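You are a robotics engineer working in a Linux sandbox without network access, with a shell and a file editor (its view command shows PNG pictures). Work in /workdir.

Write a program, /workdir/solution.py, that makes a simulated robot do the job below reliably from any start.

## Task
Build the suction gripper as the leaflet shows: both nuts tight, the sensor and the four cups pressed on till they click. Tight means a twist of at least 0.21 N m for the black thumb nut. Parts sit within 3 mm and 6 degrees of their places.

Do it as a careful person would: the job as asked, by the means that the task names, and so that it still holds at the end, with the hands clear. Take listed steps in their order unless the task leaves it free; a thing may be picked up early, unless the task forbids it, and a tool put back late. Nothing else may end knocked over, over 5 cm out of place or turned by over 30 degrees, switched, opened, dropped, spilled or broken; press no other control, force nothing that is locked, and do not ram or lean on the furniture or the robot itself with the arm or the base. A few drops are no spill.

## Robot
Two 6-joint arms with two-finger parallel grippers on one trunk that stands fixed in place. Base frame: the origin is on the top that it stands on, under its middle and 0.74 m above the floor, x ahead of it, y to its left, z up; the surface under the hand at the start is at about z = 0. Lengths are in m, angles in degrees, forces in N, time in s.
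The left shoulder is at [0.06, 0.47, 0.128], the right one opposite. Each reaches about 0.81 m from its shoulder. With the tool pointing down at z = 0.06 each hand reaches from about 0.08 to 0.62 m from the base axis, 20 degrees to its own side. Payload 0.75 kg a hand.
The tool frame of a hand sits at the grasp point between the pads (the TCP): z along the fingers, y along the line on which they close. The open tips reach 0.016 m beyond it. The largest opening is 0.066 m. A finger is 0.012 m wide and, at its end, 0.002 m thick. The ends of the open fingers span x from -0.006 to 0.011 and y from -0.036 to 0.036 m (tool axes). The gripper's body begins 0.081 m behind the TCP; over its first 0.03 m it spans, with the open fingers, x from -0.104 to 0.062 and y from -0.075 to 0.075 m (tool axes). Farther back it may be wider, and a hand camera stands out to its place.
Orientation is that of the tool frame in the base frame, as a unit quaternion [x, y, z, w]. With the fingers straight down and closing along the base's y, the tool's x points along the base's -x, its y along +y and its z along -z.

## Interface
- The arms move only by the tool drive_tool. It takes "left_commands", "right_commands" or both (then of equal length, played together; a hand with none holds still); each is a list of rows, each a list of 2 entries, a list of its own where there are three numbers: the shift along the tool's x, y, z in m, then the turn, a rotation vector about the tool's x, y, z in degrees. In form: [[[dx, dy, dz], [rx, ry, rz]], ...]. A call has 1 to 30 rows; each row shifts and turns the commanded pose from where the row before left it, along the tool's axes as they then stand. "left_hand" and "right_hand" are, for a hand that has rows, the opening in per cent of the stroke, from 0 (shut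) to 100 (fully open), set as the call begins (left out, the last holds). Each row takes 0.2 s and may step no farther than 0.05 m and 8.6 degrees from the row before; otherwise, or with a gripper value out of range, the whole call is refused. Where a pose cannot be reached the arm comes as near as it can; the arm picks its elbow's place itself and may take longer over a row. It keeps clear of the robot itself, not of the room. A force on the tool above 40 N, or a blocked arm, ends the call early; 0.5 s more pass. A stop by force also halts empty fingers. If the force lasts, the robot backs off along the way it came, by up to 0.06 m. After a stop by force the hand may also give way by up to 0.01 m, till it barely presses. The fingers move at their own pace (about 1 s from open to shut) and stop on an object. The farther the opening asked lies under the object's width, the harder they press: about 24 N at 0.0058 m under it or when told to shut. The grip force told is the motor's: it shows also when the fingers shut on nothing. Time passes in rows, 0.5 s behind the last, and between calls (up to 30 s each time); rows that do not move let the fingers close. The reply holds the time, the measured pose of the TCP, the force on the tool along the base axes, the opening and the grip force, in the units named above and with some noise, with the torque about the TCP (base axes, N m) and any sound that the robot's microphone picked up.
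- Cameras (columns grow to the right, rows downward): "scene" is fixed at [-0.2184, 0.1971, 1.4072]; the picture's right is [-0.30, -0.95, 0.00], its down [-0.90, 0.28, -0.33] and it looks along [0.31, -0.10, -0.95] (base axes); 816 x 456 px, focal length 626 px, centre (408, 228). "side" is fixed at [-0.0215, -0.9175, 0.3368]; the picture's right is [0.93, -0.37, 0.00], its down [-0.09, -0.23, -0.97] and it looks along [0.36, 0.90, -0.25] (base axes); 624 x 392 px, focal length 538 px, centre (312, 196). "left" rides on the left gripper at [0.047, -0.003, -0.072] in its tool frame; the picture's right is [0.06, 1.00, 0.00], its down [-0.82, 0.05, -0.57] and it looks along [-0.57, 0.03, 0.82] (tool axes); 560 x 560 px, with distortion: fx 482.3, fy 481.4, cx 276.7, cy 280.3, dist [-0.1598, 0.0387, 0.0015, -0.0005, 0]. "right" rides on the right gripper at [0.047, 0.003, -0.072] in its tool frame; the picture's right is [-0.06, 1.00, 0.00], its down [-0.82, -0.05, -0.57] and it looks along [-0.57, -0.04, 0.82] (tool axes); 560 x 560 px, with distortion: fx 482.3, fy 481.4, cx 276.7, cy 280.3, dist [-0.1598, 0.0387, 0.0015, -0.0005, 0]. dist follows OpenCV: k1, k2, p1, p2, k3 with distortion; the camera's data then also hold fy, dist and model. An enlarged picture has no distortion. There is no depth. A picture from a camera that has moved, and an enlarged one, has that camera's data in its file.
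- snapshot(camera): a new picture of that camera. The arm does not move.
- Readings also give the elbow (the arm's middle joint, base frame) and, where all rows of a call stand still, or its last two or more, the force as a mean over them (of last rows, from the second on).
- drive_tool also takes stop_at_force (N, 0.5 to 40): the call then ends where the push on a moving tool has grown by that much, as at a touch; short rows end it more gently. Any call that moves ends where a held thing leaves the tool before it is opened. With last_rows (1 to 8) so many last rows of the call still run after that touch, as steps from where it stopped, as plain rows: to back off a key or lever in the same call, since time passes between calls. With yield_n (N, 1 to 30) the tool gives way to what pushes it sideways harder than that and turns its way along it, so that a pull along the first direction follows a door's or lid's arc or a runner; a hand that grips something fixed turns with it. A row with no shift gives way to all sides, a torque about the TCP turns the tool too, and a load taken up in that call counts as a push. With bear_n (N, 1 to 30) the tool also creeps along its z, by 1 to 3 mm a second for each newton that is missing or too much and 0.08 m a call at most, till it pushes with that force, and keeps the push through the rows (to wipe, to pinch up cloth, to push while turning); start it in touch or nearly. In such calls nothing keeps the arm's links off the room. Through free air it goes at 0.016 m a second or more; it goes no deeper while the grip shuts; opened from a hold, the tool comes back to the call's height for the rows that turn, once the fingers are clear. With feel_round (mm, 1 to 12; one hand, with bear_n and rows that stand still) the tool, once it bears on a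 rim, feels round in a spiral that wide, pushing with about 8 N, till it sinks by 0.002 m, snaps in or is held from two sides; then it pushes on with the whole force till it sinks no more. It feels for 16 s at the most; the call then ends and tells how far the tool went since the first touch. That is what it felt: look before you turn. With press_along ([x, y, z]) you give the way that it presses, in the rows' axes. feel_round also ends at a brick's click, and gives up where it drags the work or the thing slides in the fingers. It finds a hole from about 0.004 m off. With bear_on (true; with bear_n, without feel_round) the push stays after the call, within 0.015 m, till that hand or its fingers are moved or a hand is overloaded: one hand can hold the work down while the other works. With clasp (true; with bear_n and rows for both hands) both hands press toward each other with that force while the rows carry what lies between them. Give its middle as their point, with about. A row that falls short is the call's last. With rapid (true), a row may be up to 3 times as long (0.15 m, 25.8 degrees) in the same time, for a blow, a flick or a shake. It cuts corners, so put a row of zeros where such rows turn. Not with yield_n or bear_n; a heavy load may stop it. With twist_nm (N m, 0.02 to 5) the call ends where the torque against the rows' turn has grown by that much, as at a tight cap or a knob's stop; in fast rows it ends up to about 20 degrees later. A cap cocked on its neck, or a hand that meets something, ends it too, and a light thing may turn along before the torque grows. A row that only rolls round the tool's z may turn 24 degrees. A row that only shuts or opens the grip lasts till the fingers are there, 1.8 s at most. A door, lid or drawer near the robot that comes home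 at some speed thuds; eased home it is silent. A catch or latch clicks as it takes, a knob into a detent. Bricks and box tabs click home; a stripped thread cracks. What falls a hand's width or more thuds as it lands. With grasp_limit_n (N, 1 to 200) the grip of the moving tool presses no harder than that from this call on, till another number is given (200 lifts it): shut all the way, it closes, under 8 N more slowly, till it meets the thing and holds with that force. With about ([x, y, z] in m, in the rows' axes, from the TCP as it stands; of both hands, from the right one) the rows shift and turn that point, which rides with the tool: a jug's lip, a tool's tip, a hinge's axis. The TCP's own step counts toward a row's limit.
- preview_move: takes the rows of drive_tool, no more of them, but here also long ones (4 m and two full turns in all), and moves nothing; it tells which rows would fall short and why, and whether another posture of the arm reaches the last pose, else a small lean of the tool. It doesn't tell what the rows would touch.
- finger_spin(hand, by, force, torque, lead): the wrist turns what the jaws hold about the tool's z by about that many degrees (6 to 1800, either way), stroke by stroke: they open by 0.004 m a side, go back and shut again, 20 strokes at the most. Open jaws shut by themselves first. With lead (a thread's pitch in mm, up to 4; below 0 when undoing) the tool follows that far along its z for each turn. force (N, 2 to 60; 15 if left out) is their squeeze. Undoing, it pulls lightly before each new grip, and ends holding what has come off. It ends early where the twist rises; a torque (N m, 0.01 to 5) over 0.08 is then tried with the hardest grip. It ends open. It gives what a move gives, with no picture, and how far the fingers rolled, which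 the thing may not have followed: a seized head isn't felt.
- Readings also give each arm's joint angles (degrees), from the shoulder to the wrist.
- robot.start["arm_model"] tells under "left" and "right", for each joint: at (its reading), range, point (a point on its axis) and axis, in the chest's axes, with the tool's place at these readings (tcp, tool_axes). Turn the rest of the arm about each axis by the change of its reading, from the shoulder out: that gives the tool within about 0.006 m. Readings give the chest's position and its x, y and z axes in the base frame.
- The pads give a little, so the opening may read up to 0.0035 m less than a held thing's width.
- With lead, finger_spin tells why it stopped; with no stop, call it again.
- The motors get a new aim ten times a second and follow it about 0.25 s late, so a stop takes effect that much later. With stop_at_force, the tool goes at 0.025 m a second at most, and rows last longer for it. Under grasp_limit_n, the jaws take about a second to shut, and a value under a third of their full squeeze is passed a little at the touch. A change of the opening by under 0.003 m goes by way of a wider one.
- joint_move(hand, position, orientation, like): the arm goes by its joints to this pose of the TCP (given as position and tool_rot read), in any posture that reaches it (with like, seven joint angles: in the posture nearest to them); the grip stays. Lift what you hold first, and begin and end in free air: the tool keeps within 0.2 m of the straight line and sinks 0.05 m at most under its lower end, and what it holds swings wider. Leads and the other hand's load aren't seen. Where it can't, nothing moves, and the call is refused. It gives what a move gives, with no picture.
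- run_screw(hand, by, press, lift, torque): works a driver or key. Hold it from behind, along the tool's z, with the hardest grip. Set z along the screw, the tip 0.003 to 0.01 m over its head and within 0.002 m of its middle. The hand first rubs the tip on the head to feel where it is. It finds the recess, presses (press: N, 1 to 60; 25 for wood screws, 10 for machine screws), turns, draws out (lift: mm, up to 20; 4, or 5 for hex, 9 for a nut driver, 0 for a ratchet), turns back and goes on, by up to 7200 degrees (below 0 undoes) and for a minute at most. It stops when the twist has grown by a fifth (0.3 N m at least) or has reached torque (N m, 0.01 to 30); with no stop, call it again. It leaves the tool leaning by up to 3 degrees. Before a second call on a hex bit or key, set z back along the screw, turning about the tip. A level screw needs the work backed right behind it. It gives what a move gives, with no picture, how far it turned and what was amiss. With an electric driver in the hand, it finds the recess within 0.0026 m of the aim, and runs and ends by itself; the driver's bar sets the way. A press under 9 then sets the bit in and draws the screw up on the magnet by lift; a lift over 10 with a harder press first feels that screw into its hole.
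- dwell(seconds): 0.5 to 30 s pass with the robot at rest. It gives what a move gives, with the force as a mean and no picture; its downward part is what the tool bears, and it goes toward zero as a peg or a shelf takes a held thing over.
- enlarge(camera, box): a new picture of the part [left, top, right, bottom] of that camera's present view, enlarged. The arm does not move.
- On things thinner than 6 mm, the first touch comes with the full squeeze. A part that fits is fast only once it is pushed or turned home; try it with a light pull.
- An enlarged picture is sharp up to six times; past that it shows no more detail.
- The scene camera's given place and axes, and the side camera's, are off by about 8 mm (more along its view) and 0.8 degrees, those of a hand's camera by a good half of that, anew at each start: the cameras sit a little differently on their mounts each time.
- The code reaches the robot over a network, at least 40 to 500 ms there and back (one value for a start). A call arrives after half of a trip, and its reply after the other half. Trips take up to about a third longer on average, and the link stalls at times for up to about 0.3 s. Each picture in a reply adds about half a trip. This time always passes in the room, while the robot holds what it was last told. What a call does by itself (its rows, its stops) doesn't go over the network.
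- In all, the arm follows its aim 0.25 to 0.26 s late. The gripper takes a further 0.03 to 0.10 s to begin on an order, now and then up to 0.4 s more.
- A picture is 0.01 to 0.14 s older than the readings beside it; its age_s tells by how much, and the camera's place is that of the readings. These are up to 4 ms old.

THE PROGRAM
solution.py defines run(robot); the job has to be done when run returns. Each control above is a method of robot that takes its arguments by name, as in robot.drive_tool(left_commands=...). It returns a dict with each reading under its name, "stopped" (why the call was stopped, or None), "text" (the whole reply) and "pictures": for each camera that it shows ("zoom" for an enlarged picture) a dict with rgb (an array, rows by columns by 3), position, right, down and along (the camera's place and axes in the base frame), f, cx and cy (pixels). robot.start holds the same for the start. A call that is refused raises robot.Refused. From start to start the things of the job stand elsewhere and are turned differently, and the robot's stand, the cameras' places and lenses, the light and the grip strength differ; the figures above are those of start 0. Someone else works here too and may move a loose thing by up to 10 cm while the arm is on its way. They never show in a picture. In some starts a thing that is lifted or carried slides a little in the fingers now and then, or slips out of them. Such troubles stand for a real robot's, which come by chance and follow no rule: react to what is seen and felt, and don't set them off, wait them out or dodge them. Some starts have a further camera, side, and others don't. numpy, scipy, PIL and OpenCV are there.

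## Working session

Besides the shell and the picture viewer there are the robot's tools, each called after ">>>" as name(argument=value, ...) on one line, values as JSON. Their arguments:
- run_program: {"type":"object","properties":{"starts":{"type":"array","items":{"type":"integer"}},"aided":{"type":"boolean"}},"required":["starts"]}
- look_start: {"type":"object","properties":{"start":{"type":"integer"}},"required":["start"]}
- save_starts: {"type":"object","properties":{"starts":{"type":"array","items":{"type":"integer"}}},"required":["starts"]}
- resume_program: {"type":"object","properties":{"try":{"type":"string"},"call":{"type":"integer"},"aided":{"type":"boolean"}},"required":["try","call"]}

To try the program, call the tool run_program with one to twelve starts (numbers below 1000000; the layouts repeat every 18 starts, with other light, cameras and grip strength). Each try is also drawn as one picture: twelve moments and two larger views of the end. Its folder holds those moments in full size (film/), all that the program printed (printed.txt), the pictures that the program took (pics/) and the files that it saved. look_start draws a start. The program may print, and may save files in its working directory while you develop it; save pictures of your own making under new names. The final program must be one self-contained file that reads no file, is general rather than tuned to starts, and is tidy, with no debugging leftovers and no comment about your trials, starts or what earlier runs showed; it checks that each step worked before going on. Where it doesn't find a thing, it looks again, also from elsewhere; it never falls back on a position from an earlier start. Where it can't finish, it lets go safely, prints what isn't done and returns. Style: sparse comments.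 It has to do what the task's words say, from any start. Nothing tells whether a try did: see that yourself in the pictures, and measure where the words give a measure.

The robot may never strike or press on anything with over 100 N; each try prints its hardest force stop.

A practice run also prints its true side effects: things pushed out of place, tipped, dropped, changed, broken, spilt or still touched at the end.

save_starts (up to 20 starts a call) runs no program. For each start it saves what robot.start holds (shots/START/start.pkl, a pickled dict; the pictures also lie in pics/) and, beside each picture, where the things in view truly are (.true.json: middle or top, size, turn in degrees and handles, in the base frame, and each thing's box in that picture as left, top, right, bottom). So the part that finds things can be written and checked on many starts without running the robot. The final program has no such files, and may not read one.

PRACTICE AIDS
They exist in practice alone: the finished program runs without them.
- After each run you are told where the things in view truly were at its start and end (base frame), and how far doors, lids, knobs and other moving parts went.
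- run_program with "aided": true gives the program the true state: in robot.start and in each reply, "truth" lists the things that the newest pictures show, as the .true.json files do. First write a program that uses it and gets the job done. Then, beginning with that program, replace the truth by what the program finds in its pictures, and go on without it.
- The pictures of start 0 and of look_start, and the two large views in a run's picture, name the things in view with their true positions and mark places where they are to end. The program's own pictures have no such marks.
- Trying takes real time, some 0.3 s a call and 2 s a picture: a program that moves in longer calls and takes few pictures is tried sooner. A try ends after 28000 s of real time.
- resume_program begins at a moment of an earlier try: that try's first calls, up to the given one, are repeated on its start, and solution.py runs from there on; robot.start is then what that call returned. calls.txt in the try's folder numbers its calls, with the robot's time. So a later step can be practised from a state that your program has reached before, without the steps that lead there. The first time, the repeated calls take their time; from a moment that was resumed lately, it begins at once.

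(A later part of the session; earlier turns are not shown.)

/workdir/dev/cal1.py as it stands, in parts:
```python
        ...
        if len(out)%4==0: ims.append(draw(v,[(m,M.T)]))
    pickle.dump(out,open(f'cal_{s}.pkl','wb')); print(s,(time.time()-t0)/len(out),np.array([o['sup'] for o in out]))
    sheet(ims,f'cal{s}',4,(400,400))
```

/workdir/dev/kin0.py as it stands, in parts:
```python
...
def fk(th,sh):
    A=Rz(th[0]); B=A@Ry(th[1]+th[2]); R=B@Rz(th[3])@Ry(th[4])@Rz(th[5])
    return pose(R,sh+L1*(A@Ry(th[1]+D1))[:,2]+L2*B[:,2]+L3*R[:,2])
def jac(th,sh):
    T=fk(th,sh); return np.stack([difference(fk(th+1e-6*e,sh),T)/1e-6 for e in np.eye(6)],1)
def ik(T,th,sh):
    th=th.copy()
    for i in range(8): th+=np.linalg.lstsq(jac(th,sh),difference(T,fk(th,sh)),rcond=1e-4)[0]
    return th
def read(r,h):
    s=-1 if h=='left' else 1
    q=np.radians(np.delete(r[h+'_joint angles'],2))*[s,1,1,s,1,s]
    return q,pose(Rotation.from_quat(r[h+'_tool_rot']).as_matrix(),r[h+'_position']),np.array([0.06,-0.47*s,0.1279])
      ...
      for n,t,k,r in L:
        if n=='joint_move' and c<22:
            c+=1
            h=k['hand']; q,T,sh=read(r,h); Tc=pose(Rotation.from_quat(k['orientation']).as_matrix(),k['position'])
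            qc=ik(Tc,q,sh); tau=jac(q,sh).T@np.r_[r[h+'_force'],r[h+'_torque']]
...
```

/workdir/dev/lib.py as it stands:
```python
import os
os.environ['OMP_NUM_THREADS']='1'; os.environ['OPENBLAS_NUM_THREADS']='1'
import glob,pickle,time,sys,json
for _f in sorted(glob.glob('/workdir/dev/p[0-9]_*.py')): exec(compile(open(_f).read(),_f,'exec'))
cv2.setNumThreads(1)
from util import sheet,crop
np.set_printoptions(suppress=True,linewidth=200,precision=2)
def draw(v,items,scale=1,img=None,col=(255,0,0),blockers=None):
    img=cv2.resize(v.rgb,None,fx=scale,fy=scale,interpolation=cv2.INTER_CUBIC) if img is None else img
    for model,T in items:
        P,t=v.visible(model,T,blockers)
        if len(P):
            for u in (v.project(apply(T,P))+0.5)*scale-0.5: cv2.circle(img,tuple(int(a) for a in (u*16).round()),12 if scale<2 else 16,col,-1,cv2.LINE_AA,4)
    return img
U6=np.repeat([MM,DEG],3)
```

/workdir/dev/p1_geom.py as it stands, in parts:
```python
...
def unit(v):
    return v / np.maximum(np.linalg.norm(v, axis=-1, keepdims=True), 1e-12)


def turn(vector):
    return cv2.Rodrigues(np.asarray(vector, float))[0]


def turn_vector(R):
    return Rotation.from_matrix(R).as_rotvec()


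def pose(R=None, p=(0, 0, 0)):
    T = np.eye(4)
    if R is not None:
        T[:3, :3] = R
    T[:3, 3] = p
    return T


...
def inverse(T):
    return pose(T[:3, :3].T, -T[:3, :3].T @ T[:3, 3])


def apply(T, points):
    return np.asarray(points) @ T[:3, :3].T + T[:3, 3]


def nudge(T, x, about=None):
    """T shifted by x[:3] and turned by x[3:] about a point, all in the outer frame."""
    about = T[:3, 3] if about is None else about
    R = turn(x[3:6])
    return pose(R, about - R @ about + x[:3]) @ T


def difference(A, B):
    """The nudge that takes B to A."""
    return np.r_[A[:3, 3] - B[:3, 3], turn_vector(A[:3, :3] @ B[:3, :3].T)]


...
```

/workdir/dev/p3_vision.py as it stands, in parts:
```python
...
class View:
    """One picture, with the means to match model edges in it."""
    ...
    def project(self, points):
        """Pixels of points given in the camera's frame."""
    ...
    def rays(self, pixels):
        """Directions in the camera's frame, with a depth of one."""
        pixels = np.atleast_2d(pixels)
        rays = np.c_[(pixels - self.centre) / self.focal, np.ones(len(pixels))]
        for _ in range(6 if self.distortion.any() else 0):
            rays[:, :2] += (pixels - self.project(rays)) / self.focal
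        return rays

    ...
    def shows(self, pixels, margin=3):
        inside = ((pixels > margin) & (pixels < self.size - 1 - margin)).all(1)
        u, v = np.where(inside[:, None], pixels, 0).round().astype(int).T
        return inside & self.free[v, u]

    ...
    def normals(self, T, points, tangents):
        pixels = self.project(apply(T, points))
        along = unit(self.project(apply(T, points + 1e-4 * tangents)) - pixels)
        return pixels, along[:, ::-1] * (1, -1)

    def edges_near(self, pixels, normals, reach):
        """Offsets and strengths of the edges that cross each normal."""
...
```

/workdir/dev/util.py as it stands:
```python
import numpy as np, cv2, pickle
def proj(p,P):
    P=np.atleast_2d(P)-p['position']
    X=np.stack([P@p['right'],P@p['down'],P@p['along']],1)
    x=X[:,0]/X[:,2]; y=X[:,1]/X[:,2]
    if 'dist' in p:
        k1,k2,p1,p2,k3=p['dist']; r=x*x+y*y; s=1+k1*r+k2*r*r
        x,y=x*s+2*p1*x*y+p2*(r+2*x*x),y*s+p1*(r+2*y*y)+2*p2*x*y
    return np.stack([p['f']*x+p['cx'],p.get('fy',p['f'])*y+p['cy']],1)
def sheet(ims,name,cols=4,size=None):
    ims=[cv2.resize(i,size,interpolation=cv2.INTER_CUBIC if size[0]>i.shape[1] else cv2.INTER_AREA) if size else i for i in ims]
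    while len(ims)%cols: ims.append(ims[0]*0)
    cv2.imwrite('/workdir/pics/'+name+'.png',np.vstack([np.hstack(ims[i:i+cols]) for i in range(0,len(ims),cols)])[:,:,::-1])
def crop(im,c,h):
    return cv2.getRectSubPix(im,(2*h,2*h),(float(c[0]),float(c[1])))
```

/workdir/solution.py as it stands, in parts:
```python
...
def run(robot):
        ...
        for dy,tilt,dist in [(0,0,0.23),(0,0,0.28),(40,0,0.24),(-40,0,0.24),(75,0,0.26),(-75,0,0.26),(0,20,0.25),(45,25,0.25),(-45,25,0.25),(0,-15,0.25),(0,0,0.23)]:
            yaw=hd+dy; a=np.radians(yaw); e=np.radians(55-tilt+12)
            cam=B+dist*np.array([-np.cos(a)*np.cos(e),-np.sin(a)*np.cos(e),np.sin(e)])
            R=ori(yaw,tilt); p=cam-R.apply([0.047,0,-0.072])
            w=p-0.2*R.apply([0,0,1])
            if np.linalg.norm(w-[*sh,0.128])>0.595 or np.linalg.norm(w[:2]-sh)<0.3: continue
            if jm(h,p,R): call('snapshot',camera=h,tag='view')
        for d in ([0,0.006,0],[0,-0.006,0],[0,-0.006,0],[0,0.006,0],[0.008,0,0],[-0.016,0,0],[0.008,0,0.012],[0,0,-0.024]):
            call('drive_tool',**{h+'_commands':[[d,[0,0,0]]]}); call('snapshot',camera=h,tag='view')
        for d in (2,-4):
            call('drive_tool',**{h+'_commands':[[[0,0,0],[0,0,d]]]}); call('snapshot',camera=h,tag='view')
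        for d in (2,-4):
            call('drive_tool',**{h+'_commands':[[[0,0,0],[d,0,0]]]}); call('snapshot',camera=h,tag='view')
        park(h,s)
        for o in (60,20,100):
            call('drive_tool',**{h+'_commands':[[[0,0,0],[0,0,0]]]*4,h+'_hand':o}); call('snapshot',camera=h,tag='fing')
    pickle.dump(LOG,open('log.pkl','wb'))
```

```bash
cd /workdir/dev; cat cal1.py; cat > cal3.py <<'EOF'
from lib import *
from kin0 import read,fk,jac
def grav(q):
    # crude gravity levers
    T=fk(q,np.zeros(3)); A=turn(Z*q[0])
    e=0.30585*np.sin(q[1]+0.196); w=e+0.3*np.sin(q[1]+q[2]); z=(A.T@T[:3,2])
    t=w+0.1*z[0]
    return np.array([0.8*e/2+0.9*(e+w)/2+1.0*t, 0.9*(w-e)/2+1.0*(t-e), -T[2,0]*0+ (turn(Y*(q[1]+q[2]))@turn(Z*q[3])@Y)@np.cross(z*0.1,-Z)])
for s in (0,6,12,14,15,16):
  out=pickle.load(open(f'cal_{s}.pkl','rb'))
  for h in('left','right'):
    D=[o for o in out if o['h']==h and o['sup']>0.37]
    D=[o for o in D if o['prev']=='joint_move']+[o for o in D if o['prev']!='joint_move'][::4]
    if len(D)<6: continue
    Q=[read(o['r'],h) for o in D]
    for name,use in (('joints+mount',np.r_[1,1,1,1,1,1,1,1,1,1,1,1,0,0,0,0,0,0,0,0,0]),('+sag',np.r_[1,1,1,1,1,1,1,1,1,1,1,1,1,1,1,0,0,0,0,0,0]),('+base',np.ones(21))):
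        sig=np.r_[[3*DEG]*6,[4*MM]*3,[0.6*DEG]*3,[3*DEG]*2,[10*DEG],[3*MM]*3,[1*DEG]*3]*use
        def res(x,pr=True):
            p=x*sig; R=[]
            for o,(q,T,sh) in zip(D,Q):
                g=grav(q); dq=p[:6]+np.r_[0,p[12]*g[0],p[13]*g[1],0,p[14]*g[2],0]
                M=inverse(T)@o['stated']
                C=nudge(np.eye(4),p[15:21],sh)@fk(q+dq,sh)@inverse(fk(q,sh))@T@M@nudge(np.eye(4),p[6:12])
                B=C@o['T']; d=difference(B,o['TB'])
                R.append(d/np.repeat([0.5*MM,0.25*DEG],3))
            R=np.array(R)
            return np.r_[R.ravel(),x] if pr else R*np.repeat([.5,.25],3)
        f=optimize.least_squares(res,np.zeros(21),loss='soft_l1'); p=f.x*sig
        print(s,h[0],len(D),name.ljust(12),'rms',np.sqrt((res(f.x,False)**2).mean(0)),'dq',np.round(p[:6]/DEG,1),'mount',np.round(p[6:12]/U6,1),'sag',np.round(p[12:15]/DEG,1),'base',np.round(p[15:]/U6,1) if use[15] else '')
EOF
python3 cal3.py
```

```text
from lib import *
from kin0 import read
m=body_model()
for s in map(int,sys.argv[1:]):
    L=pickle.load(open(f'../runs/006_start{s}/log.pkl','rb')); out=[]; t0=time.time()
    b=[t for t in L[0][3]['truth'] if t['name']=='gripper body'][0]
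    TB=pose(turn(Z*b['yaw']*DEG),(*b['centre'][:2],0)); ims=[]
    for i,(n,t,k,r) in enumerate(L):
        if t!='view': continue
        h=k['camera']; v=View(r['pictures'][h])
        poly=np.zeros((560,560),np.uint8)
        cv2.fillPoly(poly,[np.array([(0,175),(110,155),(118,220),(0,500)]),np.array([(559,185),(445,158),(435,240),(559,540)])],1); v.free=poly==0
        T=inverse(v.stated)@TB; c=T[:3,3]
        modes=np.c_[np.vstack([np.eye(3)*0.006,np.zeros((3,3))]),np.vstack([np.cross(np.eye(3),c-[0,0,0.08]).T,np.eye(3)])*2*DEG]
        M=locate(v,m,T,modes)
        out.append(dict(h=h,T=M.T,sup=M.support,stated=v.stated,TB=TB,r={a:b for a,b in r.items() if a not in('pictures','text','truth')},prev=L[i-1][0]))
        if len(out)%4==0: ims.append(draw(v,[(m,M.T)]))
    pickle.dump(out,open(f'cal_{s}.pkl','wb')); print(s,(time.time()-t0)/len(out),np.array([o['sup'] for o in out]))
    sheet(ims,f'cal{s}',4,(400,400))
0 l 13 joints+mount rms [0.3  0.24 0.51 0.1  0.21 0.14] dq [-0.1  0.2 -0.4  0.5  0.6 -0.1] mount [ 1.  -0.1 10.2  0.3  0.1  0.1] sag [0. 0. 0.] base 
0 l 13 +sag         rms [0.29 0.21 0.36 0.1  0.2  0.14] dq [-0.   0.7 -0.2  0.5  0.7 -0.1] mount [ 1.  -0.3 10.1  0.3  0.1  0.1] sag [-0.5 -0.8  0.4] base 
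0 l 13 +base        rms [0.25 0.19 0.31 0.08 0.19 0.14] dq [-0.2  0.2  0.2  0.4  0.7 -0.2] mount [ 1.3 -0.3  9.6  0.2  0.  -0. ] sag [-0.2 -0.9 -0.8] base [ 1.8 -0.9 -0.8  0.2 -0.2 -0. ]
0 r 10 joints+mount rms [0.21 0.39 0.4  0.08 0.17 0.05] dq [ 0.5  0.2 -0.3 -1.6  0.9 -0.6] mount [-2.   0.2 -1.8 -0.1 -0.2 -0.1] sag [0. 0. 0.] base 
0 r 10 +sag         rms [0.21 0.38 0.18 0.09 0.16 0.05] dq [ 0.5  0.8 -0.5 -1.6  1.  -0.6] mount [-2.2  0.1 -1.7 -0.1 -0.2 -0.1] sag [-0.6 -0.  -0.5] base 
0 r 10 +base        rms [0.22 0.38 0.17 0.08 0.16 0.05] dq [ 0.4  0.8 -0.3 -1.6  0.9 -0.6] mount [-2.2  0.1 -1.9 -0.1 -0.2 -0.1] sag [-0.6 -0.  -1.2] base [-0.4  0.7 -0.2  0.2 -0.   0. ]
6 l 13 joints+mount rms [0.5  0.32 0.79 0.39 0.2  0.28] dq [ 0.2  0.2 -0.6  1.   1.3 -3.2] mount [ 1.5 -0.9 -2.3 -0.2 -0.2 -0.3] sag [0. 0. 0.] base 
6 l 13 +sag         rms [0.31 0.23 0.17 0.39 0.21 0.25] dq [ 0.1  1.4 -0.4  1.   1.6 -3.3] mount [ 1.6 -1.7 -1.9 -0.3 -0.2 -0.4] sag [-1.5 -1.3  4.1] base 
6 l 13 +base        rms [0.27 0.24 0.17 0.39 0.19 0.24] dq [ 0.2  0.7 -0.2  1.   1.7 -3.2] mount [ 1.4 -1.7 -2.4 -0.3 -0.2 -0.3] sag [-1.2 -1.3  3.5] base [ 0.1 -1.3 -0.9  0.2  0.3  0. ]
6 r 7 joints+mount rms [0.22 0.22 0.42 0.46 0.07 0.12] dq [ 0.8  0.3  0.1 -0.7 -2.2  5.3] mount [ 1.5 -7.3 -1.1 -0.  -0.2 -0.1] sag [0. 0. 0.] base 
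6 r 7 +sag         rms [0.21 0.22 0.32 0.46 0.05 0.13] dq [ 0.8 -0.3  0.3 -0.7 -2.3  5.3] mount [ 1.4 -7.7 -0.2  0.1 -0.2 -0.1] sag [ 0.4 -0.4  3.3] base 
6 r 7 +base        rms [0.24 0.24 0.2  0.42 0.05 0.13] dq [ 0.8  0.6  0.1 -0.5 -2.4  5.4] mount [-0.6 -5.2 -0.5  0.1  0.1  0.2] sag [-0.2 -0.4 -0.1] base [-1.3 -2.6  0.  -0.3 -0.5  0.1]
12 l 13 joints+mount rms [0.23 0.21 0.54 0.27 0.15 0.17] dq [-1.8  0.8 -0.9  3.6 -0.8  0.6] mount [ 2.5 -2.3 -7.  -0.1 -0.1 -0.1] sag [0. 0. 0.] base 
12 l 13 +sag         rms [0.24 0.2  0.42 0.28 0.15 0.17] dq [-1.8  1.1 -0.8  3.6 -0.9  0.6] mount [ 2.4 -2.1 -7.3 -0.1 -0.1 -0.1] sag [-0.3 -0.2 -3.1] base 
12 l 13 +base        rms [0.2  0.24 0.25 0.24 0.14 0.17] dq [-1.6  0.  -0.4  3.5 -0.8  0.6] mount [ 2.9 -2.7 -7.4 -0.2 -0.2 -0.2] sag [-0.  -0.5 -3.5] base [ 0.4 -1.6 -0.3  0.7 -0.2 -0.2]
12 r 13 joints+mount rms [0.18 0.38 0.53 0.41 0.3  0.07] dq [ 0.3  0.2  0.3 -1.7 -0.9  5.1] mount [ 1.2 -1.8  0.5 -0.3 -0.4 -0.1] sag [0. 0. 0.] base 
12 r 13 +sag         rms [0.17 0.37 0.43 0.42 0.3  0.07] dq [ 0.3  0.5  0.3 -1.7 -0.8  5.1] mount [ 1.3 -2.   0.5 -0.3 -0.4 -0.1] sag [-0.4 -0.2  1.2] base 
12 r 13 +base        rms [0.2  0.32 0.41 0.36 0.2  0.09] dq [ 0.3  0.1  0.4 -1.6 -0.6  5.1] mount [-0.4 -2.2 -0.1 -0.4 -0.   0.1] sag [-0.2 -0.3  0.6] base [-0.1  1.1 -0.7 -0.4 -0.5  0. ]
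14 l 12 joints+mount rms [0.19 0.32 0.58 0.36 0.17 0.1 ] dq [ 0.3  0.   0.1  0.2  0.4 -0.5] mount [-2.2 -0.5 -8.5 -0.1  0.1  0.1] sag [0. 0. 0.] base 
14 l 12 +sag         rms [0.19 0.32 0.5  0.37 0.15 0.1 ] dq [ 0.3  0.4 -0.3  0.2  0.5 -0.5] mount [-2.3 -0.6 -8.6 -0.1  0.2  0.1] sag [-0.3  0.6 -0.5] base 
14 l 12 +base        rms [0.2  0.31 0.39 0.35 0.15 0.09] dq [ 0.1  0.7  0.2 -0.   0.4 -0.7] mount [-2.  -0.5 -8.6 -0.1  0.   0. ] sag [-0.4  0.2 -1.7] base [ 2.4  0.6  0.5 -0.2 -0.5  0. ]
14 r 12 joints+mount rms [0.2  0.57 0.4  0.28 0.21 0.11] dq [ 1.9 -0.5  0.4 -3.2 -2.4 -1.2] mount [ 3.7 -3.6  5.7 -0.4 -0.1 -0.2] sag [0. 0. 0.] base 
14 r 12 +sag         rms [0.2  0.53 0.19 0.28 0.19 0.11] dq [ 2.  -1.   1.1 -3.3 -2.7 -1.1] mount [ 3.5 -2.8  5.2 -0.3 -0.1 -0.2] sag [ 0.4 -0.8 -3.3] base 
14 r 12 +base        rms [0.15 0.31 0.2  0.29 0.12 0.1 ] dq [ 1.6 -1.3  0.1 -3.4 -2.1 -1.3] mount [ 3.8 -2.8  5.3 -0.3 -0.1 -0.2] sag [ 0.3 -0.5  0.7] base [-2.6 -0.9 -2.2 -0.6  0.5  0.2]
15 l 13 joints+mount rms [0.18 0.23 0.42 0.19 0.18 0.18] dq [ 0.6 -0.2 -0.2 -1.5  0.7  3.9] mount [-1.1 -1.6 -8.2 -0.1  0.1  0.2] sag [0. 0. 0.] base 
15 l 13 +sag         rms [0.17 0.22 0.18 0.17 0.18 0.17] dq [ 0.7  0.4 -0.3 -1.5  0.8  3.9] mount [-1.2 -1.8 -8.4 -0.1  0.1  0.2] sag [-0.5 -0.4  0. ] base 
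15 l 13 +base        rms [0.17 0.22 0.18 0.17 0.18 0.17] dq [ 0.6  0.3 -0.4 -1.5  0.9  3.9] mount [-1.2 -1.7 -8.6 -0.1  0.1  0.2] sag [-0.5 -0.3 -0.1] base [ 0.  -0.1 -0.5  0.   0.   0.1]
15 r 12 joints+mount rms [0.21 0.22 0.4  0.26 0.19 0.06] dq [-1.4  0.1 -0.1  1.3  1.9 -0.9] mount [-4.  -8.8  1.4 -0.2  0.   0.1] sag [0. 0. 0.] base 
15 r 12 +sag         rms [0.23 0.21 0.18 0.27 0.18 0.07] dq [-1.4  0.5 -0.6  1.2  2.  -0.9] mount [-4.2 -8.8  1.3 -0.2  0.1  0.1] sag [-0.6  1.  -2.7] base 
15 r 12 +base        rms [0.2  0.2  0.17 0.21 0.18 0.06] dq [-0.9 -0.  -0.2  1.2  1.9 -0.5] mount [-3.9 -8.4  0.2 -0.2  0.1  0.1] sag [-0.2  1.1 -5.2] base [ 3.4  1.  -1.7  0.1 -0.  -0.1]
16 r 13 joints+mount rms [0.16 0.27 0.46 0.42 0.14 0.25] dq [ 0.1 -0.1  0.2  0.  -0.6  0.4] mount [-3.1 -6.8 -3.3 -0.5 -0.2 -0. ] sag [0. 0. 0.] base 
16 r 13 +sag         rms [0.17 0.26 0.35 0.42 0.14 0.25] dq [ 0.1  0.3  0.5  0.1 -0.6  0.4] mount [-3.1 -6.8 -3.5 -0.6 -0.2 -0. ] sag [-0.5 -0.9 -1.4] base 
16 r 13 +base        rms [0.21 0.23 0.26 0.39 0.1  0.23] dq [-0.   0.6  0.1  0.2 -0.3  0.3] mount [-3.8 -6.2 -3.5 -0.5 -0.1  0.1] sag [-0.7 -0.8 -0. ] base [-1.  -0.7 -1.2 -0.1 -0.3 -0. ]
```

```bash
cd /workdir/dev; cat > f1.py <<'EOF'
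from lib import *
ims=[]
for s,h in ((0,'left'),(14,'right')):
    L=pickle.load(open(f'../runs/006_start{s}/log.pkl','rb'))
    for i,(n,t,k,r) in enumerate(L):
        if t=='fing' and k['camera']==h: ims.append(r['pictures'][h]['rgb']); print(L[i-1][3][h+'_opening'],L[i-1][3][h+'_position'],L[i-1][3][h+'_tool_rot'],r['pictures'][h]['position'],r['pictures'][h]['right'])
print(L[i-1][3]['text'])
sheet(ims,'a',3)
EOF
python3 f1.py
```

```text
0.0399 [0.3035, 0.2979, 0.2625] [0.298, 0.954, 0.003, -0.011] [0.26 0.32 0.33] [0.52 0.85 0.  ]
0.0129 [0.3031, 0.2982, 0.2621] [0.301, 0.954, 0.003, -0.012] [0.26 0.32 0.33] [0.52 0.85 0.  ]
0.0657 [0.3033, 0.2981, 0.262] [0.301, 0.953, 0.003, -0.011] [0.26 0.32 0.33] [0.53 0.85 0.  ]
0.04 [0.3019, -0.2978, 0.2622] [-0.305, 0.952, -0.002, -0.012] [ 0.26 -0.32  0.33] [-0.53  0.85  0.  ]
0.013 [0.302, -0.2982, 0.2622] [-0.301, 0.953, -0.004, -0.012] [ 0.26 -0.32  0.33] [-0.52  0.85 -0.  ]
0.0656 [0.3014, -0.2988, 0.2623] [-0.302, 0.953, -0.004, -0.012] [ 0.26 -0.32  0.34] [-0.52  0.85 -0.  ]
clock: 96.7
left_position: [0.3029, 0.298, 0.2619]
left_tool_rot: [0.299, 0.954, 0.003, -0.011]
left_force: [-0.4, 0.7, -0.4]
left_mean force: [-0.13, 0.06, -0.02]
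left_torque: [0.02, 0.02, 0.01]
left_opening: 0.066
left_finger_force: 0.0
left_joint angles: [35.3, -10.5, 0.0, 95.2, 0.0, 96.7, 0.5]
left_elbow: [0.0629, 0.468, 0.4342]
right_position: [0.3014, -0.2988, 0.2623]
right_tool_rot: [-0.302, 0.953, -0.004, -0.012]
right_force: [3.0, 3.2, 1.1]
right_mean force: [3.05, 2.79, 1.31]
right_torque: [-0.17, 0.16, -0.02]
right_opening: 0.0656
right_finger_force: 0.2
right_joint angles: [35.3, -10.7, 0.0, 95.3, 0.0, 97.0, 0.2]
right_elbow: [0.062, -0.468, 0.4339]
right joints allow a turn about the tool's z of: [170.0, -170.0]
chest position: [-0.0, 0.0001, 0.1281]
chest axes: [[1.0, 0.0, 0.0], [0.0, 1.0, 0.0], [0.0, 0.0, 1.0]]
```

View /workdir/pics/a.png

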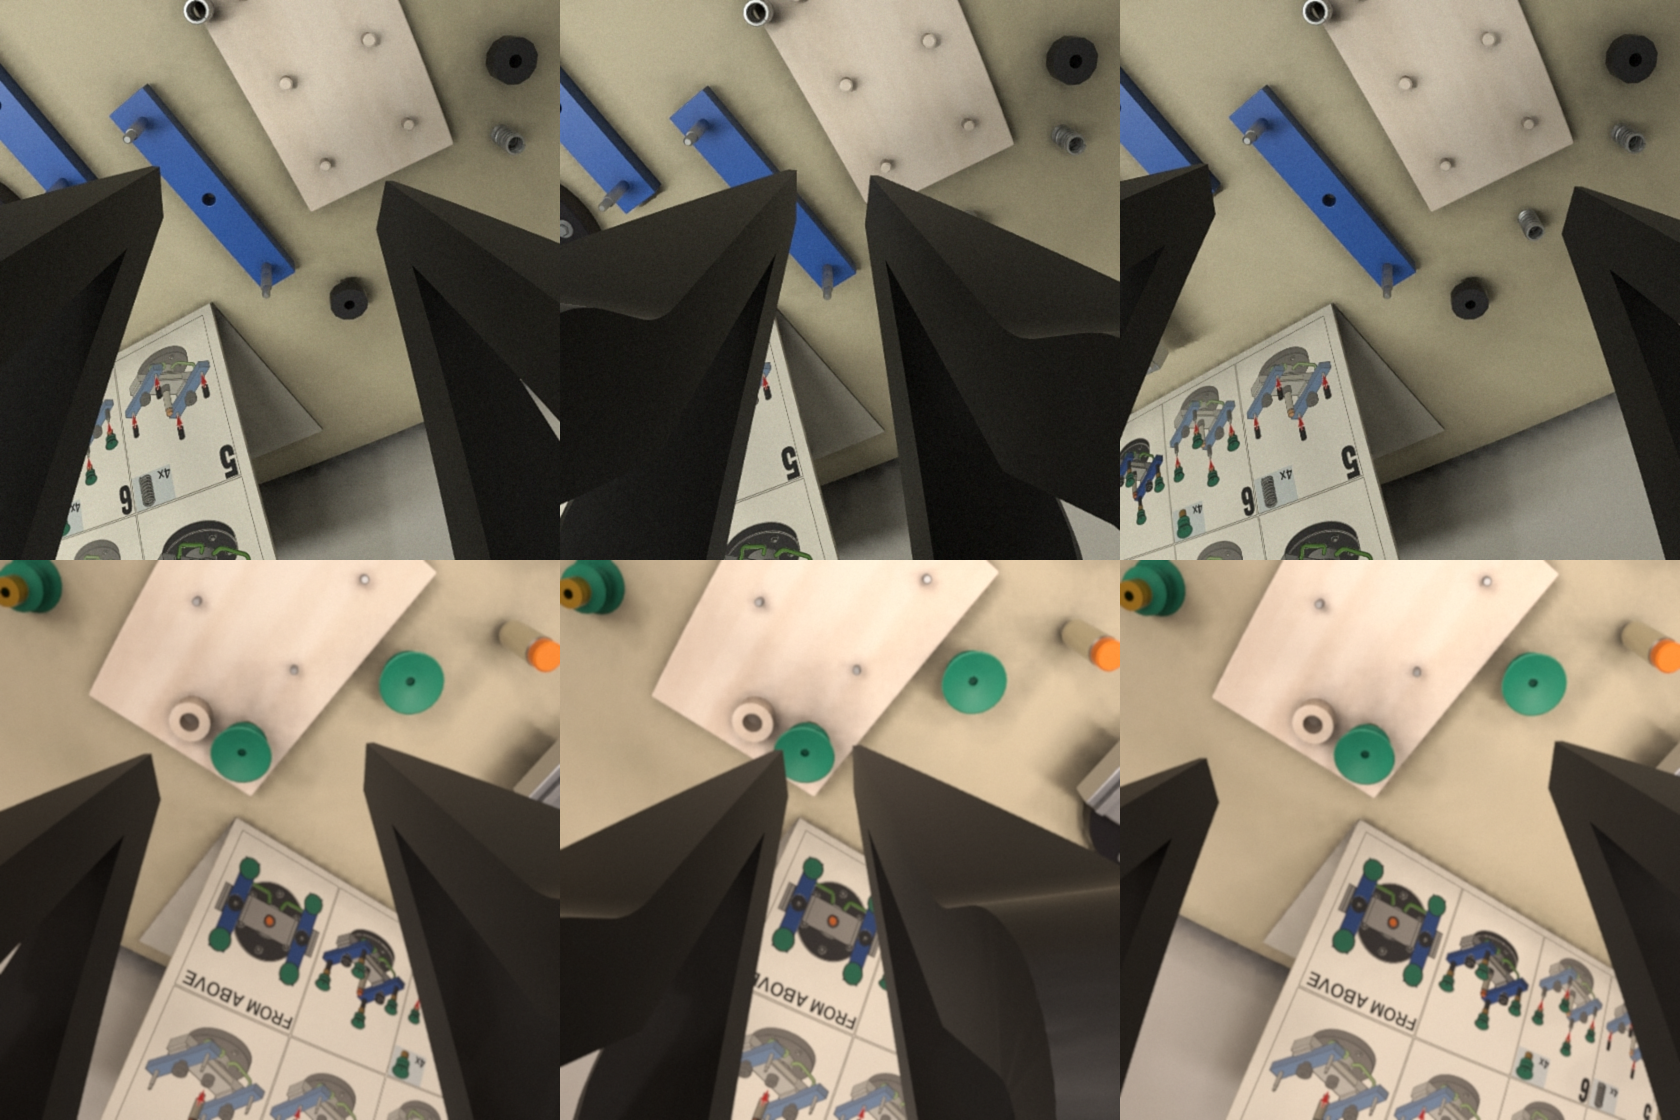

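```bash
cd /workdir/dev; cat > f2.py <<'EOF'
from lib import *
from kin0 import read,fk,jac
from cal3b import fitarm
data=[]
for s in (0,6,12,14,15,16):
    L=pickle.load(open(f'../runs/006_start{s}/log.pkl','rb'))
    for h in('left','right'):
        f=fitarm(s,h)
        if f is None: continue
        pics=[(View(r['pictures'][h]),L[i-1][3][h+'_opening']) for i,(n,t,k,r) in enumerate(L) if t=='fing' and k['camera']==h]
        data.append(dict(s=s,h=h,M=f,pics=pics))
v,o=data[0]['pics'][0]; M=data[0]['M']
def tri(a,b):
    ra,rb=v.rays(np.array([a,b],float))@M[:3,:3].T; c=M[:3,3]
    t=np.linalg.lstsq(np.array([[ra[0],-rb[0]],[ra[2],-rb[2]],[-ra[1],rb[1]]]),[0,0,o+0.0],rcond=None)[0]
    return (c+ra*t[0])/MM,(c+rb*t[1])/MM
print(tri((159,167),(386,181)),tri((163,216),(376,230)))
pickle.dump([(d['s'],d['h'],d['M']) for d in data],open('mounts.pkl','wb'))
for d in data: print(d['s'],d['h'],d['M'][:3,3]/MM,turn_vector(d['M'][:3,:3])/DEG)
EOF
cat > cal3b.py <<'EOF'
from lib import *
from kin0 import read,fk,jac
def grav(q):
    T=fk(q,np.zeros(3)); A=turn(Z*q[0])
    e=0.30585*np.sin(q[1]+0.196); w=e+0.3*np.sin(q[1]+q[2]); z=(A.T@T[:3,2])
    t=w+0.1*z[0]
    return np.array([0.8*e/2+0.9*(e+w)/2+1.0*t, 0.9*(w-e)/2+1.0*(t-e), (turn(Y*(q[1]+q[2]))@turn(Z*q[3])@Y)@np.cross(z*0.1,-Z)])
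def fitarm(s,h):
    out=pickle.load(open(f'cal_{s}.pkl','rb'))
    D=[o for o in out if o['h']==h and o['sup']>0.37]
    D=[o for o in D if o['prev']=='joint_move']+[o for o in D if o['prev']!='joint_move'][::4]
    if len(D)<6: return None
    Q=[read(o['r'],h) for o in D]
    Ms=np.array([inverse(T)@o['stated'] for o,(q,T,sh) in zip(D,Q)]); M0=pose(Rotation.from_matrix(Ms[:,:3,:3]).mean().as_matrix(),np.median(Ms[:,:3,3],0))
    sig=np.r_[[3*DEG]*6,[5*MM]*3,[0.5*DEG]*3,[1*DEG]*2,[3*DEG],[.3*MM]*2,0.3*DEG]
    def res(x):
        p=x*sig; R=[]
        for o,(q,T,sh),M in zip(D,Q,Ms):
            g=grav(q); dq=p[:6]+np.r_[0,p[12]*g[0],p[13]*g[1],0,p[14]*g[2],0]
            C=fk(q+dq,sh)@inverse(fk(q,sh))@T@M@nudge(np.eye(4),p[6:12])
            R.append(difference(C@o['T'],nudge(o['TB'],np.r_[p[15:17],0,0,0,p[17]]))/np.repeat([0.3*MM,0.25*DEG],3))
        return np.r_[np.ravel(R),x]
    f=optimize.least_squares(res,np.zeros(18),loss='soft_l1'); p=f.x*sig
    print(s,h,'stated mount',M0[:3,3]/MM,turn_vector(M0[:3,:3])/DEG,'sd',Ms[:,:3,3].std(0)/MM,'post sd',(np.sqrt(np.diag(np.linalg.inv(f.jac.T@f.jac)))*sig)[6:12]/U6)
    return M0@nudge(np.eye(4),p[6:12])
EOF
python3 f2.py
```

```text
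0 left stated mount [ 47.59  -3.44 -70.98] [-28.08 -26.4   83.66] sd [0.42 0.25 0.3 ] post sd [0.65 0.51 0.61 0.12 0.3  0.42]
0 right stated mount [ 46.41   3.2  -71.36] [-26.94 -28.51  90.19] sd [0.54 0.64 0.5 ] post sd [0.77 0.58 0.77 0.13 0.31 0.42]
6 left stated mount [ 47.94  -2.56 -70.82] [-28.01 -26.38  83.61] sd [0.31 0.37 0.24] post sd [0.75 0.58 0.58 0.12 0.37 0.52]
6 right stated mount [ 48.11   1.66 -71.5 ] [-26.98 -28.52  90.15] sd [0.32 0.37 0.27] post sd [1.36 1.   1.51 0.22 0.34 0.45]
12 left stated mount [ 47.01  -3.01 -70.7 ] [-28.2  -26.46  83.55] sd [0.32 0.54 0.37] post sd [0.75 0.5  0.67 0.11 0.3  0.41]
12 right stated mount [ 47.27   3.99 -71.35] [-26.86 -28.49  90.11] sd [0.72 0.59 0.41] post sd [0.74 0.61 0.58 0.12 0.33 0.45]
14 left stated mount [ 47.    -3.25 -70.71] [-28.06 -26.52  83.69] sd [0.43 0.45 0.25] post sd [0.86 0.61 0.71 0.12 0.32 0.44]
14 right stated mount [ 46.7    4.01 -71.26] [-26.88 -28.5   90.26] sd [0.62 0.65 0.34] post sd [0.75 0.71 0.93 0.15 0.3  0.42]
15 left stated mount [ 47.46  -2.2  -70.86] [-28.12 -26.51  83.68] sd [0.52 0.25 0.29] post sd [0.72 0.49 0.61 0.1  0.32 0.45]
15 right stated mount [ 48.7    3.1  -71.51] [-26.85 -28.49  90.28] sd [0.43 0.62 0.36] post sd [0.74 0.61 0.6  0.13 0.3  0.41]
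16 right stated mount [ 46.84   3.41 -71.38] [-26.8  -28.57  90.34] sd [0.55 0.58 0.35] post sd [0.77 0.62 0.58 0.13 0.31 0.42]
(array([ 10.  , -20.63,  16.59]), array([ 9.72, 19.27, 16.47])) (array([  0.11, -20.64,  17.11]), array([-0.42, 19.25, 16.83]))
0 left [ 41.97  -2.39 -62.36] [-27.98 -26.06  83.75]
0 right [ 47.45   0.87 -72.87] [-26.88 -28.75  90.1 ]
6 left [ 50.41  -0.98 -71.64] [-27.92 -26.86  83.33]
6 right [ 54.44   3.87 -67.71] [-26.73 -28.75  90.12]
12 left [ 53.24  -0.98 -75.28] [-28.24 -26.63  83.48]
12 right [ 48.43   5.49 -69.73] [-26.74 -29.05  90.11]
14 left [ 52.24  -6.49 -77.23] [-28.39 -26.4   83.74]
14 right [ 45.97   7.2  -65.52] [-27.06 -28.84  90.1 ]
15 left [ 53.73  -3.83 -76.75] [-28.38 -26.49  83.81]
15 right [ 55.48  -0.43 -65.12] [-27.11 -28.61  90.28]
16 right [ 54.62   0.8  -70.37] [-27.06 -29.2   90.23]
```

```bash
cd /workdir/dev; cat > f3.py <<'EOF'
from lib import *
from kin0 import read,fk,jac
for s in (0,6,12,14,15,16):
    out=pickle.load(open(f'cal_{s}.pkl','rb'))
    for h,m in(('left',(47.3,-3.1,-70.9)),('right',(47.3,3.3,-71.4))):
        D=[o for o in out if o['h']==h]; a=[];b=[];c=[]
        for o in D:
            q,T,sh=read(o['r'],h); F=fk(q,sh)
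            a.append(difference(T,F)[:3]/MM); b.append((o['stated'][:3,3]-apply(F,np.array(m)*MM))/MM); c.append((o['stated'][:3,3]-apply(T,np.array(m)*MM))/MM)
        print(s,h[0],'read-fk',np.mean(a,0),np.std(a,0),'cam-fk',np.mean(b,0),np.std(b,0),'cam-read',np.mean(c,0),np.std(c,0))
        if s==15 and h=='right':
            for o,x,y in zip(D,a,b): print('   ',o['prev'][0],x,y,o['r']['clock'])
print(repr(o['stated']), o['r']['right_position'])
L=pickle.load(open(f'../runs/006_start0/log.pkl','rb')); p=[l for l in L if l[1]=='view'][0][3]['pictures']['left']; print({k:(v.tolist() if hasattr(v,'tolist') else v) for k,v in p.items() if k!='rgb'})
EOF
python3 f3.py
```

```text
0 l read-fk [ 0.07 -0.17  0.06] [0.24 0.22 0.31] cam-fk [-0.48 -0.14  0.03] [0.24 0.32 0.42] cam-read [-0.52 -0.    0.  ] [0.19 0.33 0.35]
0 r read-fk [0.12 0.04 0.19] [0.25 0.2  0.27] cam-fk [0.76 0.85 0.15] [0.25 0.39 0.56] cam-read [ 0.69  0.84 -0.01] [0.26 0.45 0.51]
6 l read-fk [0.09 0.01 0.21] [0.22 0.2  0.24] cam-fk [0.16 0.96 0.05] [0.22 0.24 0.22] cam-read [ 0.14  0.92 -0.12] [0.2  0.23 0.22]
6 r read-fk [-0.09  0.12  0.12] [0.26 0.17 0.37] cam-fk [ 1.17 -1.26  0.15] [0.21 0.2  0.44] cam-read [ 1.3  -1.31  0.08] [0.27 0.21 0.31]
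12 l read-fk [ 0.16 -0.05  0.14] [0.28 0.17 0.24] cam-fk [ 0.36 -0.48  0.02] [0.43 0.24 0.49] cam-read [ 0.27 -0.47 -0.07] [0.4  0.23 0.42]
12 r read-fk [0.05 0.04 0.15] [0.28 0.19 0.27] cam-fk [-0.63  0.49  0.07] [0.38 0.4  0.46] cam-read [-0.64  0.48 -0.04] [0.38 0.42 0.38]
14 l read-fk [-0.1  -0.11  0.06] [0.24 0.21 0.26] cam-fk [-0.16 -0.58 -0.06] [0.35 0.34 0.36] cam-read [-0.02 -0.48 -0.09] [0.37 0.32 0.37]
14 r read-fk [0.12 0.04 0.06] [0.23 0.22 0.24] cam-fk [-0.3   0.98 -0.05] [0.31 0.29 0.33] cam-read [-0.37  0.94 -0.09] [0.27 0.25 0.28]
15 l read-fk [ 0.07 -0.08  0.15] [0.25 0.16 0.25] cam-fk [0.9  0.27 0.09] [0.34 0.33 0.55] cam-read [ 0.87  0.3  -0.02] [0.29 0.34 0.46]
15 r read-fk [-0.07  0.13  0.13] [0.19 0.22 0.21] cam-fk [-0.6  -1.24  0.12] [0.34 0.29 0.41] cam-read [-0.5  -1.31  0.02] [0.37 0.27 0.41]
    j [-0.22  0.03 -0.11] [-1.13 -1.09 -0.52] 50.7
    j [ 0.06 -0.14  0.5 ] [-0.57 -1.45  1.05] 52.1
    j [-0.24  0.28  0.13] [-0.57 -0.58  0.21] 53.8
    j [-0.27  0.01  0.13] [-1.06 -1.47 -0.01] 56.1
    j [-0.06  0.32  0.13] [-0.43 -0.56  0.2 ] 58.9
    j [ 0.08 -0.22  0.49] [-1.16 -1.33  0.46] 62.1
    j [ 0.2  -0.06  0.42] [-0.07 -1.09 -0.07] 65.3
    j [0.12 0.26 0.45] [-0.81 -1.24  0.15] 68.5
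    j [0.08 0.1  0.19] [ 0.15 -1.31  0.99] 70.7
    j [-0.42 -0.11  0.21] [-0.56 -1.58 -0.28] 72.5
    d [-0.03  0.22  0.22] [-0.56 -1.25 -0.15] 73.7
    d [-0.26  0.53 -0.07] [-0.34 -1.16  0.06] 74.9
    d [-0.11 -0.11  0.14] [-0.5  -1.47  0.04] 76.0
    d [ 0.17  0.06 -0.06] [-0.87 -1.18  0.14] 77.2
    d [-0.39  0.33  0.04] [-0.62 -1.21  0.14] 78.4
    d [-0.31  0.24 -0.18] [-0.89 -0.81  0.12] 79.6
    d [-0.22  0.    0.13] [-1.01 -1.73 -0.84] 80.7
    d [-0.05  0.37 -0.3 ] [-0.53 -1.28  0.55] 81.9
    d [0.09 0.52 0.24] [-0.47 -1.09  0.27] 83.2
    d [-0.06 -0.28 -0.06] [-0.72 -1.47 -0.  ] 84.4
    d [0.16 0.13 0.01] [-0.54 -1.41 -0.11] 85.5
    d [0.2  0.31 0.22] [-0.   -1.45  0.17] 86.8
16 l read-fk [ 0.17 -0.02  0.17] [0.26 0.2  0.32] cam-fk [-0.05 -0.19  0.39] [0.35 0.27 0.38] cam-read [-0.13 -0.2   0.25] [0.28 0.31 0.45]
16 r read-fk [ 0.02  0.09 -0.02] [0.21 0.19 0.31] cam-fk [ 0.06  0.75 -0.02] [0.35 0.29 0.41] cam-read [0.05 0.69 0.03] [0.32 0.32 0.33]
array([[-0.91,  0.36,  0.2 ,  0.2 ],
       [ 0.41,  0.76,  0.5 , -0.12],
       [ 0.03,  0.54, -0.84,  0.25],
       [ 0.  ,  0.  ,  0.  ,  1.  ]]) [0.2205, -0.0782, 0.1805]
{'position': [0.2463, 0.0987, 0.2497], 'right': [0.8587, 0.5124, 0.0021], 'down': [0.4248, -0.7141, 0.5566], 'along': [0.2867, -0.4771, -0.8308], 'f': 482.3, 'cx': 276.7, 'cy': 280.3, 'fy': 481.4, 'dist': [-0.1598, 0.0387, 0.0015, -0.0005, 0.0], 'model': 'radial', 'age_s': 0.108}
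```

```bash
cd /workdir/dev; cat > f4.py <<'EOF'
from lib import *
Ms=pickle.load(open('mounts.pkl','rb')); data=[]
for s,h,M in Ms:
    L=pickle.load(open(f'../runs/006_start{s}/log.pkl','rb'))
    data.append((s,h,M,[(View(r['pictures'][h]),L[i-1][3][h+'_opening']) for i,(n,t,k,r) in enumerate(L) if t=='fing' and k['camera']==h]))
# params: A(x,y,z) B(x,y,z) C(x,y at z=-25) D(x,y at z=-35)
g0=np.array([10,0,16.5, 0,0,17, 22,22, -8,3.])
def lines(g,o):
    A,B,C,D=g[0:3],g[3:6],np.r_[g[6:8],-25],np.r_[g[8:10],-35]
    P=[];Tn=[];ids=[]
    for s in(-1,1):
        for k,(a,b,n) in enumerate(((A,B,8),(A,C,14),(B,D,14))):
            t=(np.arange(n)+0.7)/(n+0.4); p=a+np.outer(t,b-a); p[:,1]=s*(p[:,1]+o/2/MM); d=unit(b-a)*[1,s,1]
            P.append(p*MM); Tn.append(np.tile(d,(n,1))); ids+=[k]*n
    return np.vstack(P),np.vstack(Tn),np.array(ids)
# initial C, D by triangulating lines
v,o=data[0][3][0]; v2,o2=data[0][3][1]; M=data[0][2]
def r0(x):
    g=np.r_[g0[:6],x]; R=[]
    for vv,oo,obs in((v,o,[((0,205),-1,1),((559,247),1,1),((55,559),-1,2),((490,559),1,2)]),(v2,o2,[((0,248),-1,1),((559,284),1,1),((147,559),-1,2),((374,559),1,2)])):
        for px,s,k in obs:
            a,b=(g[0:3],np.r_[g[6:8],-25]) if k==1 else (g[3:6],np.r_[g[8:10],-35])
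            f=lambda p: apply(inverse(M),np.array([p[0],s*(p[1]+oo/2/MM),p[2]])*MM)
            R.append(unit(np.cross(f(a),f(b)))@unit(vv.rays(np.array(px,float))[0])*480)
    return np.r_[R,(x-g0[6:])/10]
g0[6:]=optimize.least_squares(r0,g0[6:]).x; print(g0)
x=np.zeros(10+6*len(data)); sg=np.r_[[0.8*MM]*3,0.15*DEG,0.3*DEG,0.4*DEG]
for reach in(12,8,4,3,3):
    obs=[]
    for j,(s,h,M,pics) in enumerate(data):
        Tc=inverse(M@nudge(np.eye(4),x[10+6*j:16+6*j]*sg))
        for v,o in pics:
            P,t,ids=lines(g0+x[:10],o); px,n=v.normals(Tc,P,t); off,st=v.edges_near(px,n,reach); k=st.argmax(1); r=np.arange(len(k))
            ok=v.shows(px)&(st[r,k]>0.5); obs.append((j,v,o,ok,px+n*off[r,k][:,None],n))
    def res(x,pr=True):
        R=[]
        for j,v,o,ok,tg,n in obs:
            Tc=inverse(data[j][2]@nudge(np.eye(4),x[10+6*j:16+6*j]*sg))
            R.append(((v.project(apply(Tc,lines(g0+x[:10],o)[0]))-tg)*n).sum(1)[ok])
        return np.r_[np.concatenate(R)/0.7,x[10:],x[:10]/10] if pr else R
    x=optimize.least_squares(res,x,loss='soft_l1',max_nfev=8).x
    print(reach,g0+x[:10],np.median(np.abs(np.concatenate(res(x,False)))))
for j,d in enumerate(data): print(d[0],d[1],x[10+6*j:16+6*j]*sg/U6,np.array([np.median(np.abs(r)) for r in res(x,False)[3*j:3*j+3]]))
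EOF
python3 f4.py
```

```text
[ 10.     0.    16.5    0.     0.    17.    16.47  24.74 -17.73   7.23]
12 [ 10.15   0.01  16.98  -0.63  -0.07  16.8   16.38  23.71 -19.15   5.8 ] 0.5705244570001047
8 [  9.74   0.1   17.33  -0.5   -0.12  16.62  17.38  21.14 -19.5    5.29] 0.1841755937684893
4 [  9.75   0.1   17.22  -0.5   -0.11  16.55  17.33  21.17 -19.35   5.24] 0.16222548550281543
3 [  9.75   0.1   17.22  -0.51  -0.11  16.56  17.33  21.18 -19.35   5.23] 0.15907533685846503
3 [  9.75   0.1   17.22  -0.51  -0.11  16.56  17.33  21.18 -19.34   5.23] 0.15911575855175072
0 left [ 0.31  0.76  0.19  0.2   0.29 -0.27] [0.11 0.19 0.19]
0 right [ 0.22 -1.08 -0.53  0.01 -0.17 -0.14] [0.09 0.19 0.15]
6 left [-0.7   0.47 -1.05 -0.16  0.21 -0.09] [0.13 0.19 0.16]
6 right [-2.54  3.08  0.91  0.24  0.39 -0.02] [0.14 0.17 0.16]
12 left [ 1.88 -0.23 -1.02 -0.02 -0.29  0.33] [0.09 0.19 0.15]
12 right [-2.51 -1.79 -0.03 -0.27  0.15  0.34] [0.14 0.17 0.12]
14 left [ 0.27 -0.48  0.11  0.01  0.41 -0.55] [0.09 0.14 0.13]
14 right [-0.89 -0.36  0.63  0.17 -0.18 -0.5 ] [0.11 0.24 0.21]
15 left [-1.14  0.52  0.4   0.08  0.36 -0.22] [0.16 0.2  0.14]
15 right [ 0.12  0.21  0.52 -0.27 -0.06  0.11] [0.22 0.31 0.25]
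16 right [-1.4   0.08 -0.38 -0.07  0.04  0.08] [0.16 0.22 0.18]
```

```bash
cd /workdir/dev; cat > fr1.py <<'EOF'
from lib import *
from kin0 import read,fk,jac,ik
import matplotlib; matplotlib.use('Agg'); import matplotlib.pyplot as plt
rows=[]
for s in (0,6,12,14,15,16):
    L=pickle.load(open(f'../runs/006_start{s}/log.pkl','rb')); last={h:read(L[0][3],h)[0] for h in('left','right')}; cmd={}
    for n,t,k,r in L:
        if n=='joint_move':
            h=k['hand']; cmd[h]=pose(Rotation.from_quat(k['orientation']).as_matrix(),k['position'])
        elif n=='drive_tool':
            h='left' if 'left_commands' in k else 'right'
            for d,w in k[h+'_commands']: cmd[h]=cmd[h]@pose(turn(np.array(w)*DEG),d)
        else: continue
        q,T,sh=read(r,h); qc=ik(cmd[h],q,sh); tau=jac(q,sh).T@np.r_[r[h+'_force'],r[h+'_torque']]
        rows.append((s,h,n,q,qc-q,q-last[h],tau)); last[h]=q
pickle.dump(rows,open('fr.pkl','wb'))
def levers(q):
    e=0.30585*np.sin(q[1]+0.196); w=0.3*np.sin(q[1]+q[2]); B=turn(Y*(q[1]+q[2])); z=B@turn(Z*q[3])@turn(Y*q[4])@Z
    return np.array([e,w,z[0],(B@Z)@np.cross(z,-Z),(B@turn(Z*q[3])@Y)@np.cross(z,-Z)])
fig,ax=plt.subplots(3,6,figsize=(18,9))
for s,c in zip((0,6,12,14,15,16),'rgbcmk'):
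  for h,m in(('left','o'),('right','x')):
    R=[r for r in rows if r[0]==s and r[1]==h]; lag=np.array([r[4] for r in R])/DEG; mv=np.array([r[5] for r in R])/DEG; tau=np.array([r[6] for r in R]); lv=np.array([levers(r[3]) for r in R])
    g=np.c_[0*lv[:,0],lv[:,0]+0.7*lv[:,1]+0.05*lv[:,2],lv[:,1]+0.08*lv[:,2],lv[:,3],lv[:,4],0*lv[:,0]]
    for j in range(6):
        ax[0,j].plot(np.arcsinh(mv[:,j]*2),lag[:,j],c+m,ms=3); ax[1,j].plot(tau[:,j],lag[:,j],c+m,ms=3); big=np.abs(mv[:,j])>1; ax[2,j].plot(g[big,j],lag[big,j],c+m,ms=3)
for j in range(6): ax[0,j].set_title(f'j{j+1} lag vs asinh move'); ax[1,j].set_title('lag vs tau'); ax[2,j].set_title('lag vs grav')
plt.tight_layout(); plt.savefig('../pics/a.png',dpi=85)
EOF
python3 fr1.py
```

```text
Traceback (most recent call last):
  File "/workdir/dev/fr1.py", line 3, in <module>
    import matplotlib; matplotlib.use('Agg'); import matplotlib.pyplot as plt
    ^^^^^^^^^^^^^^^^^
ModuleNotFoundError: No module named 'matplotlib'
```

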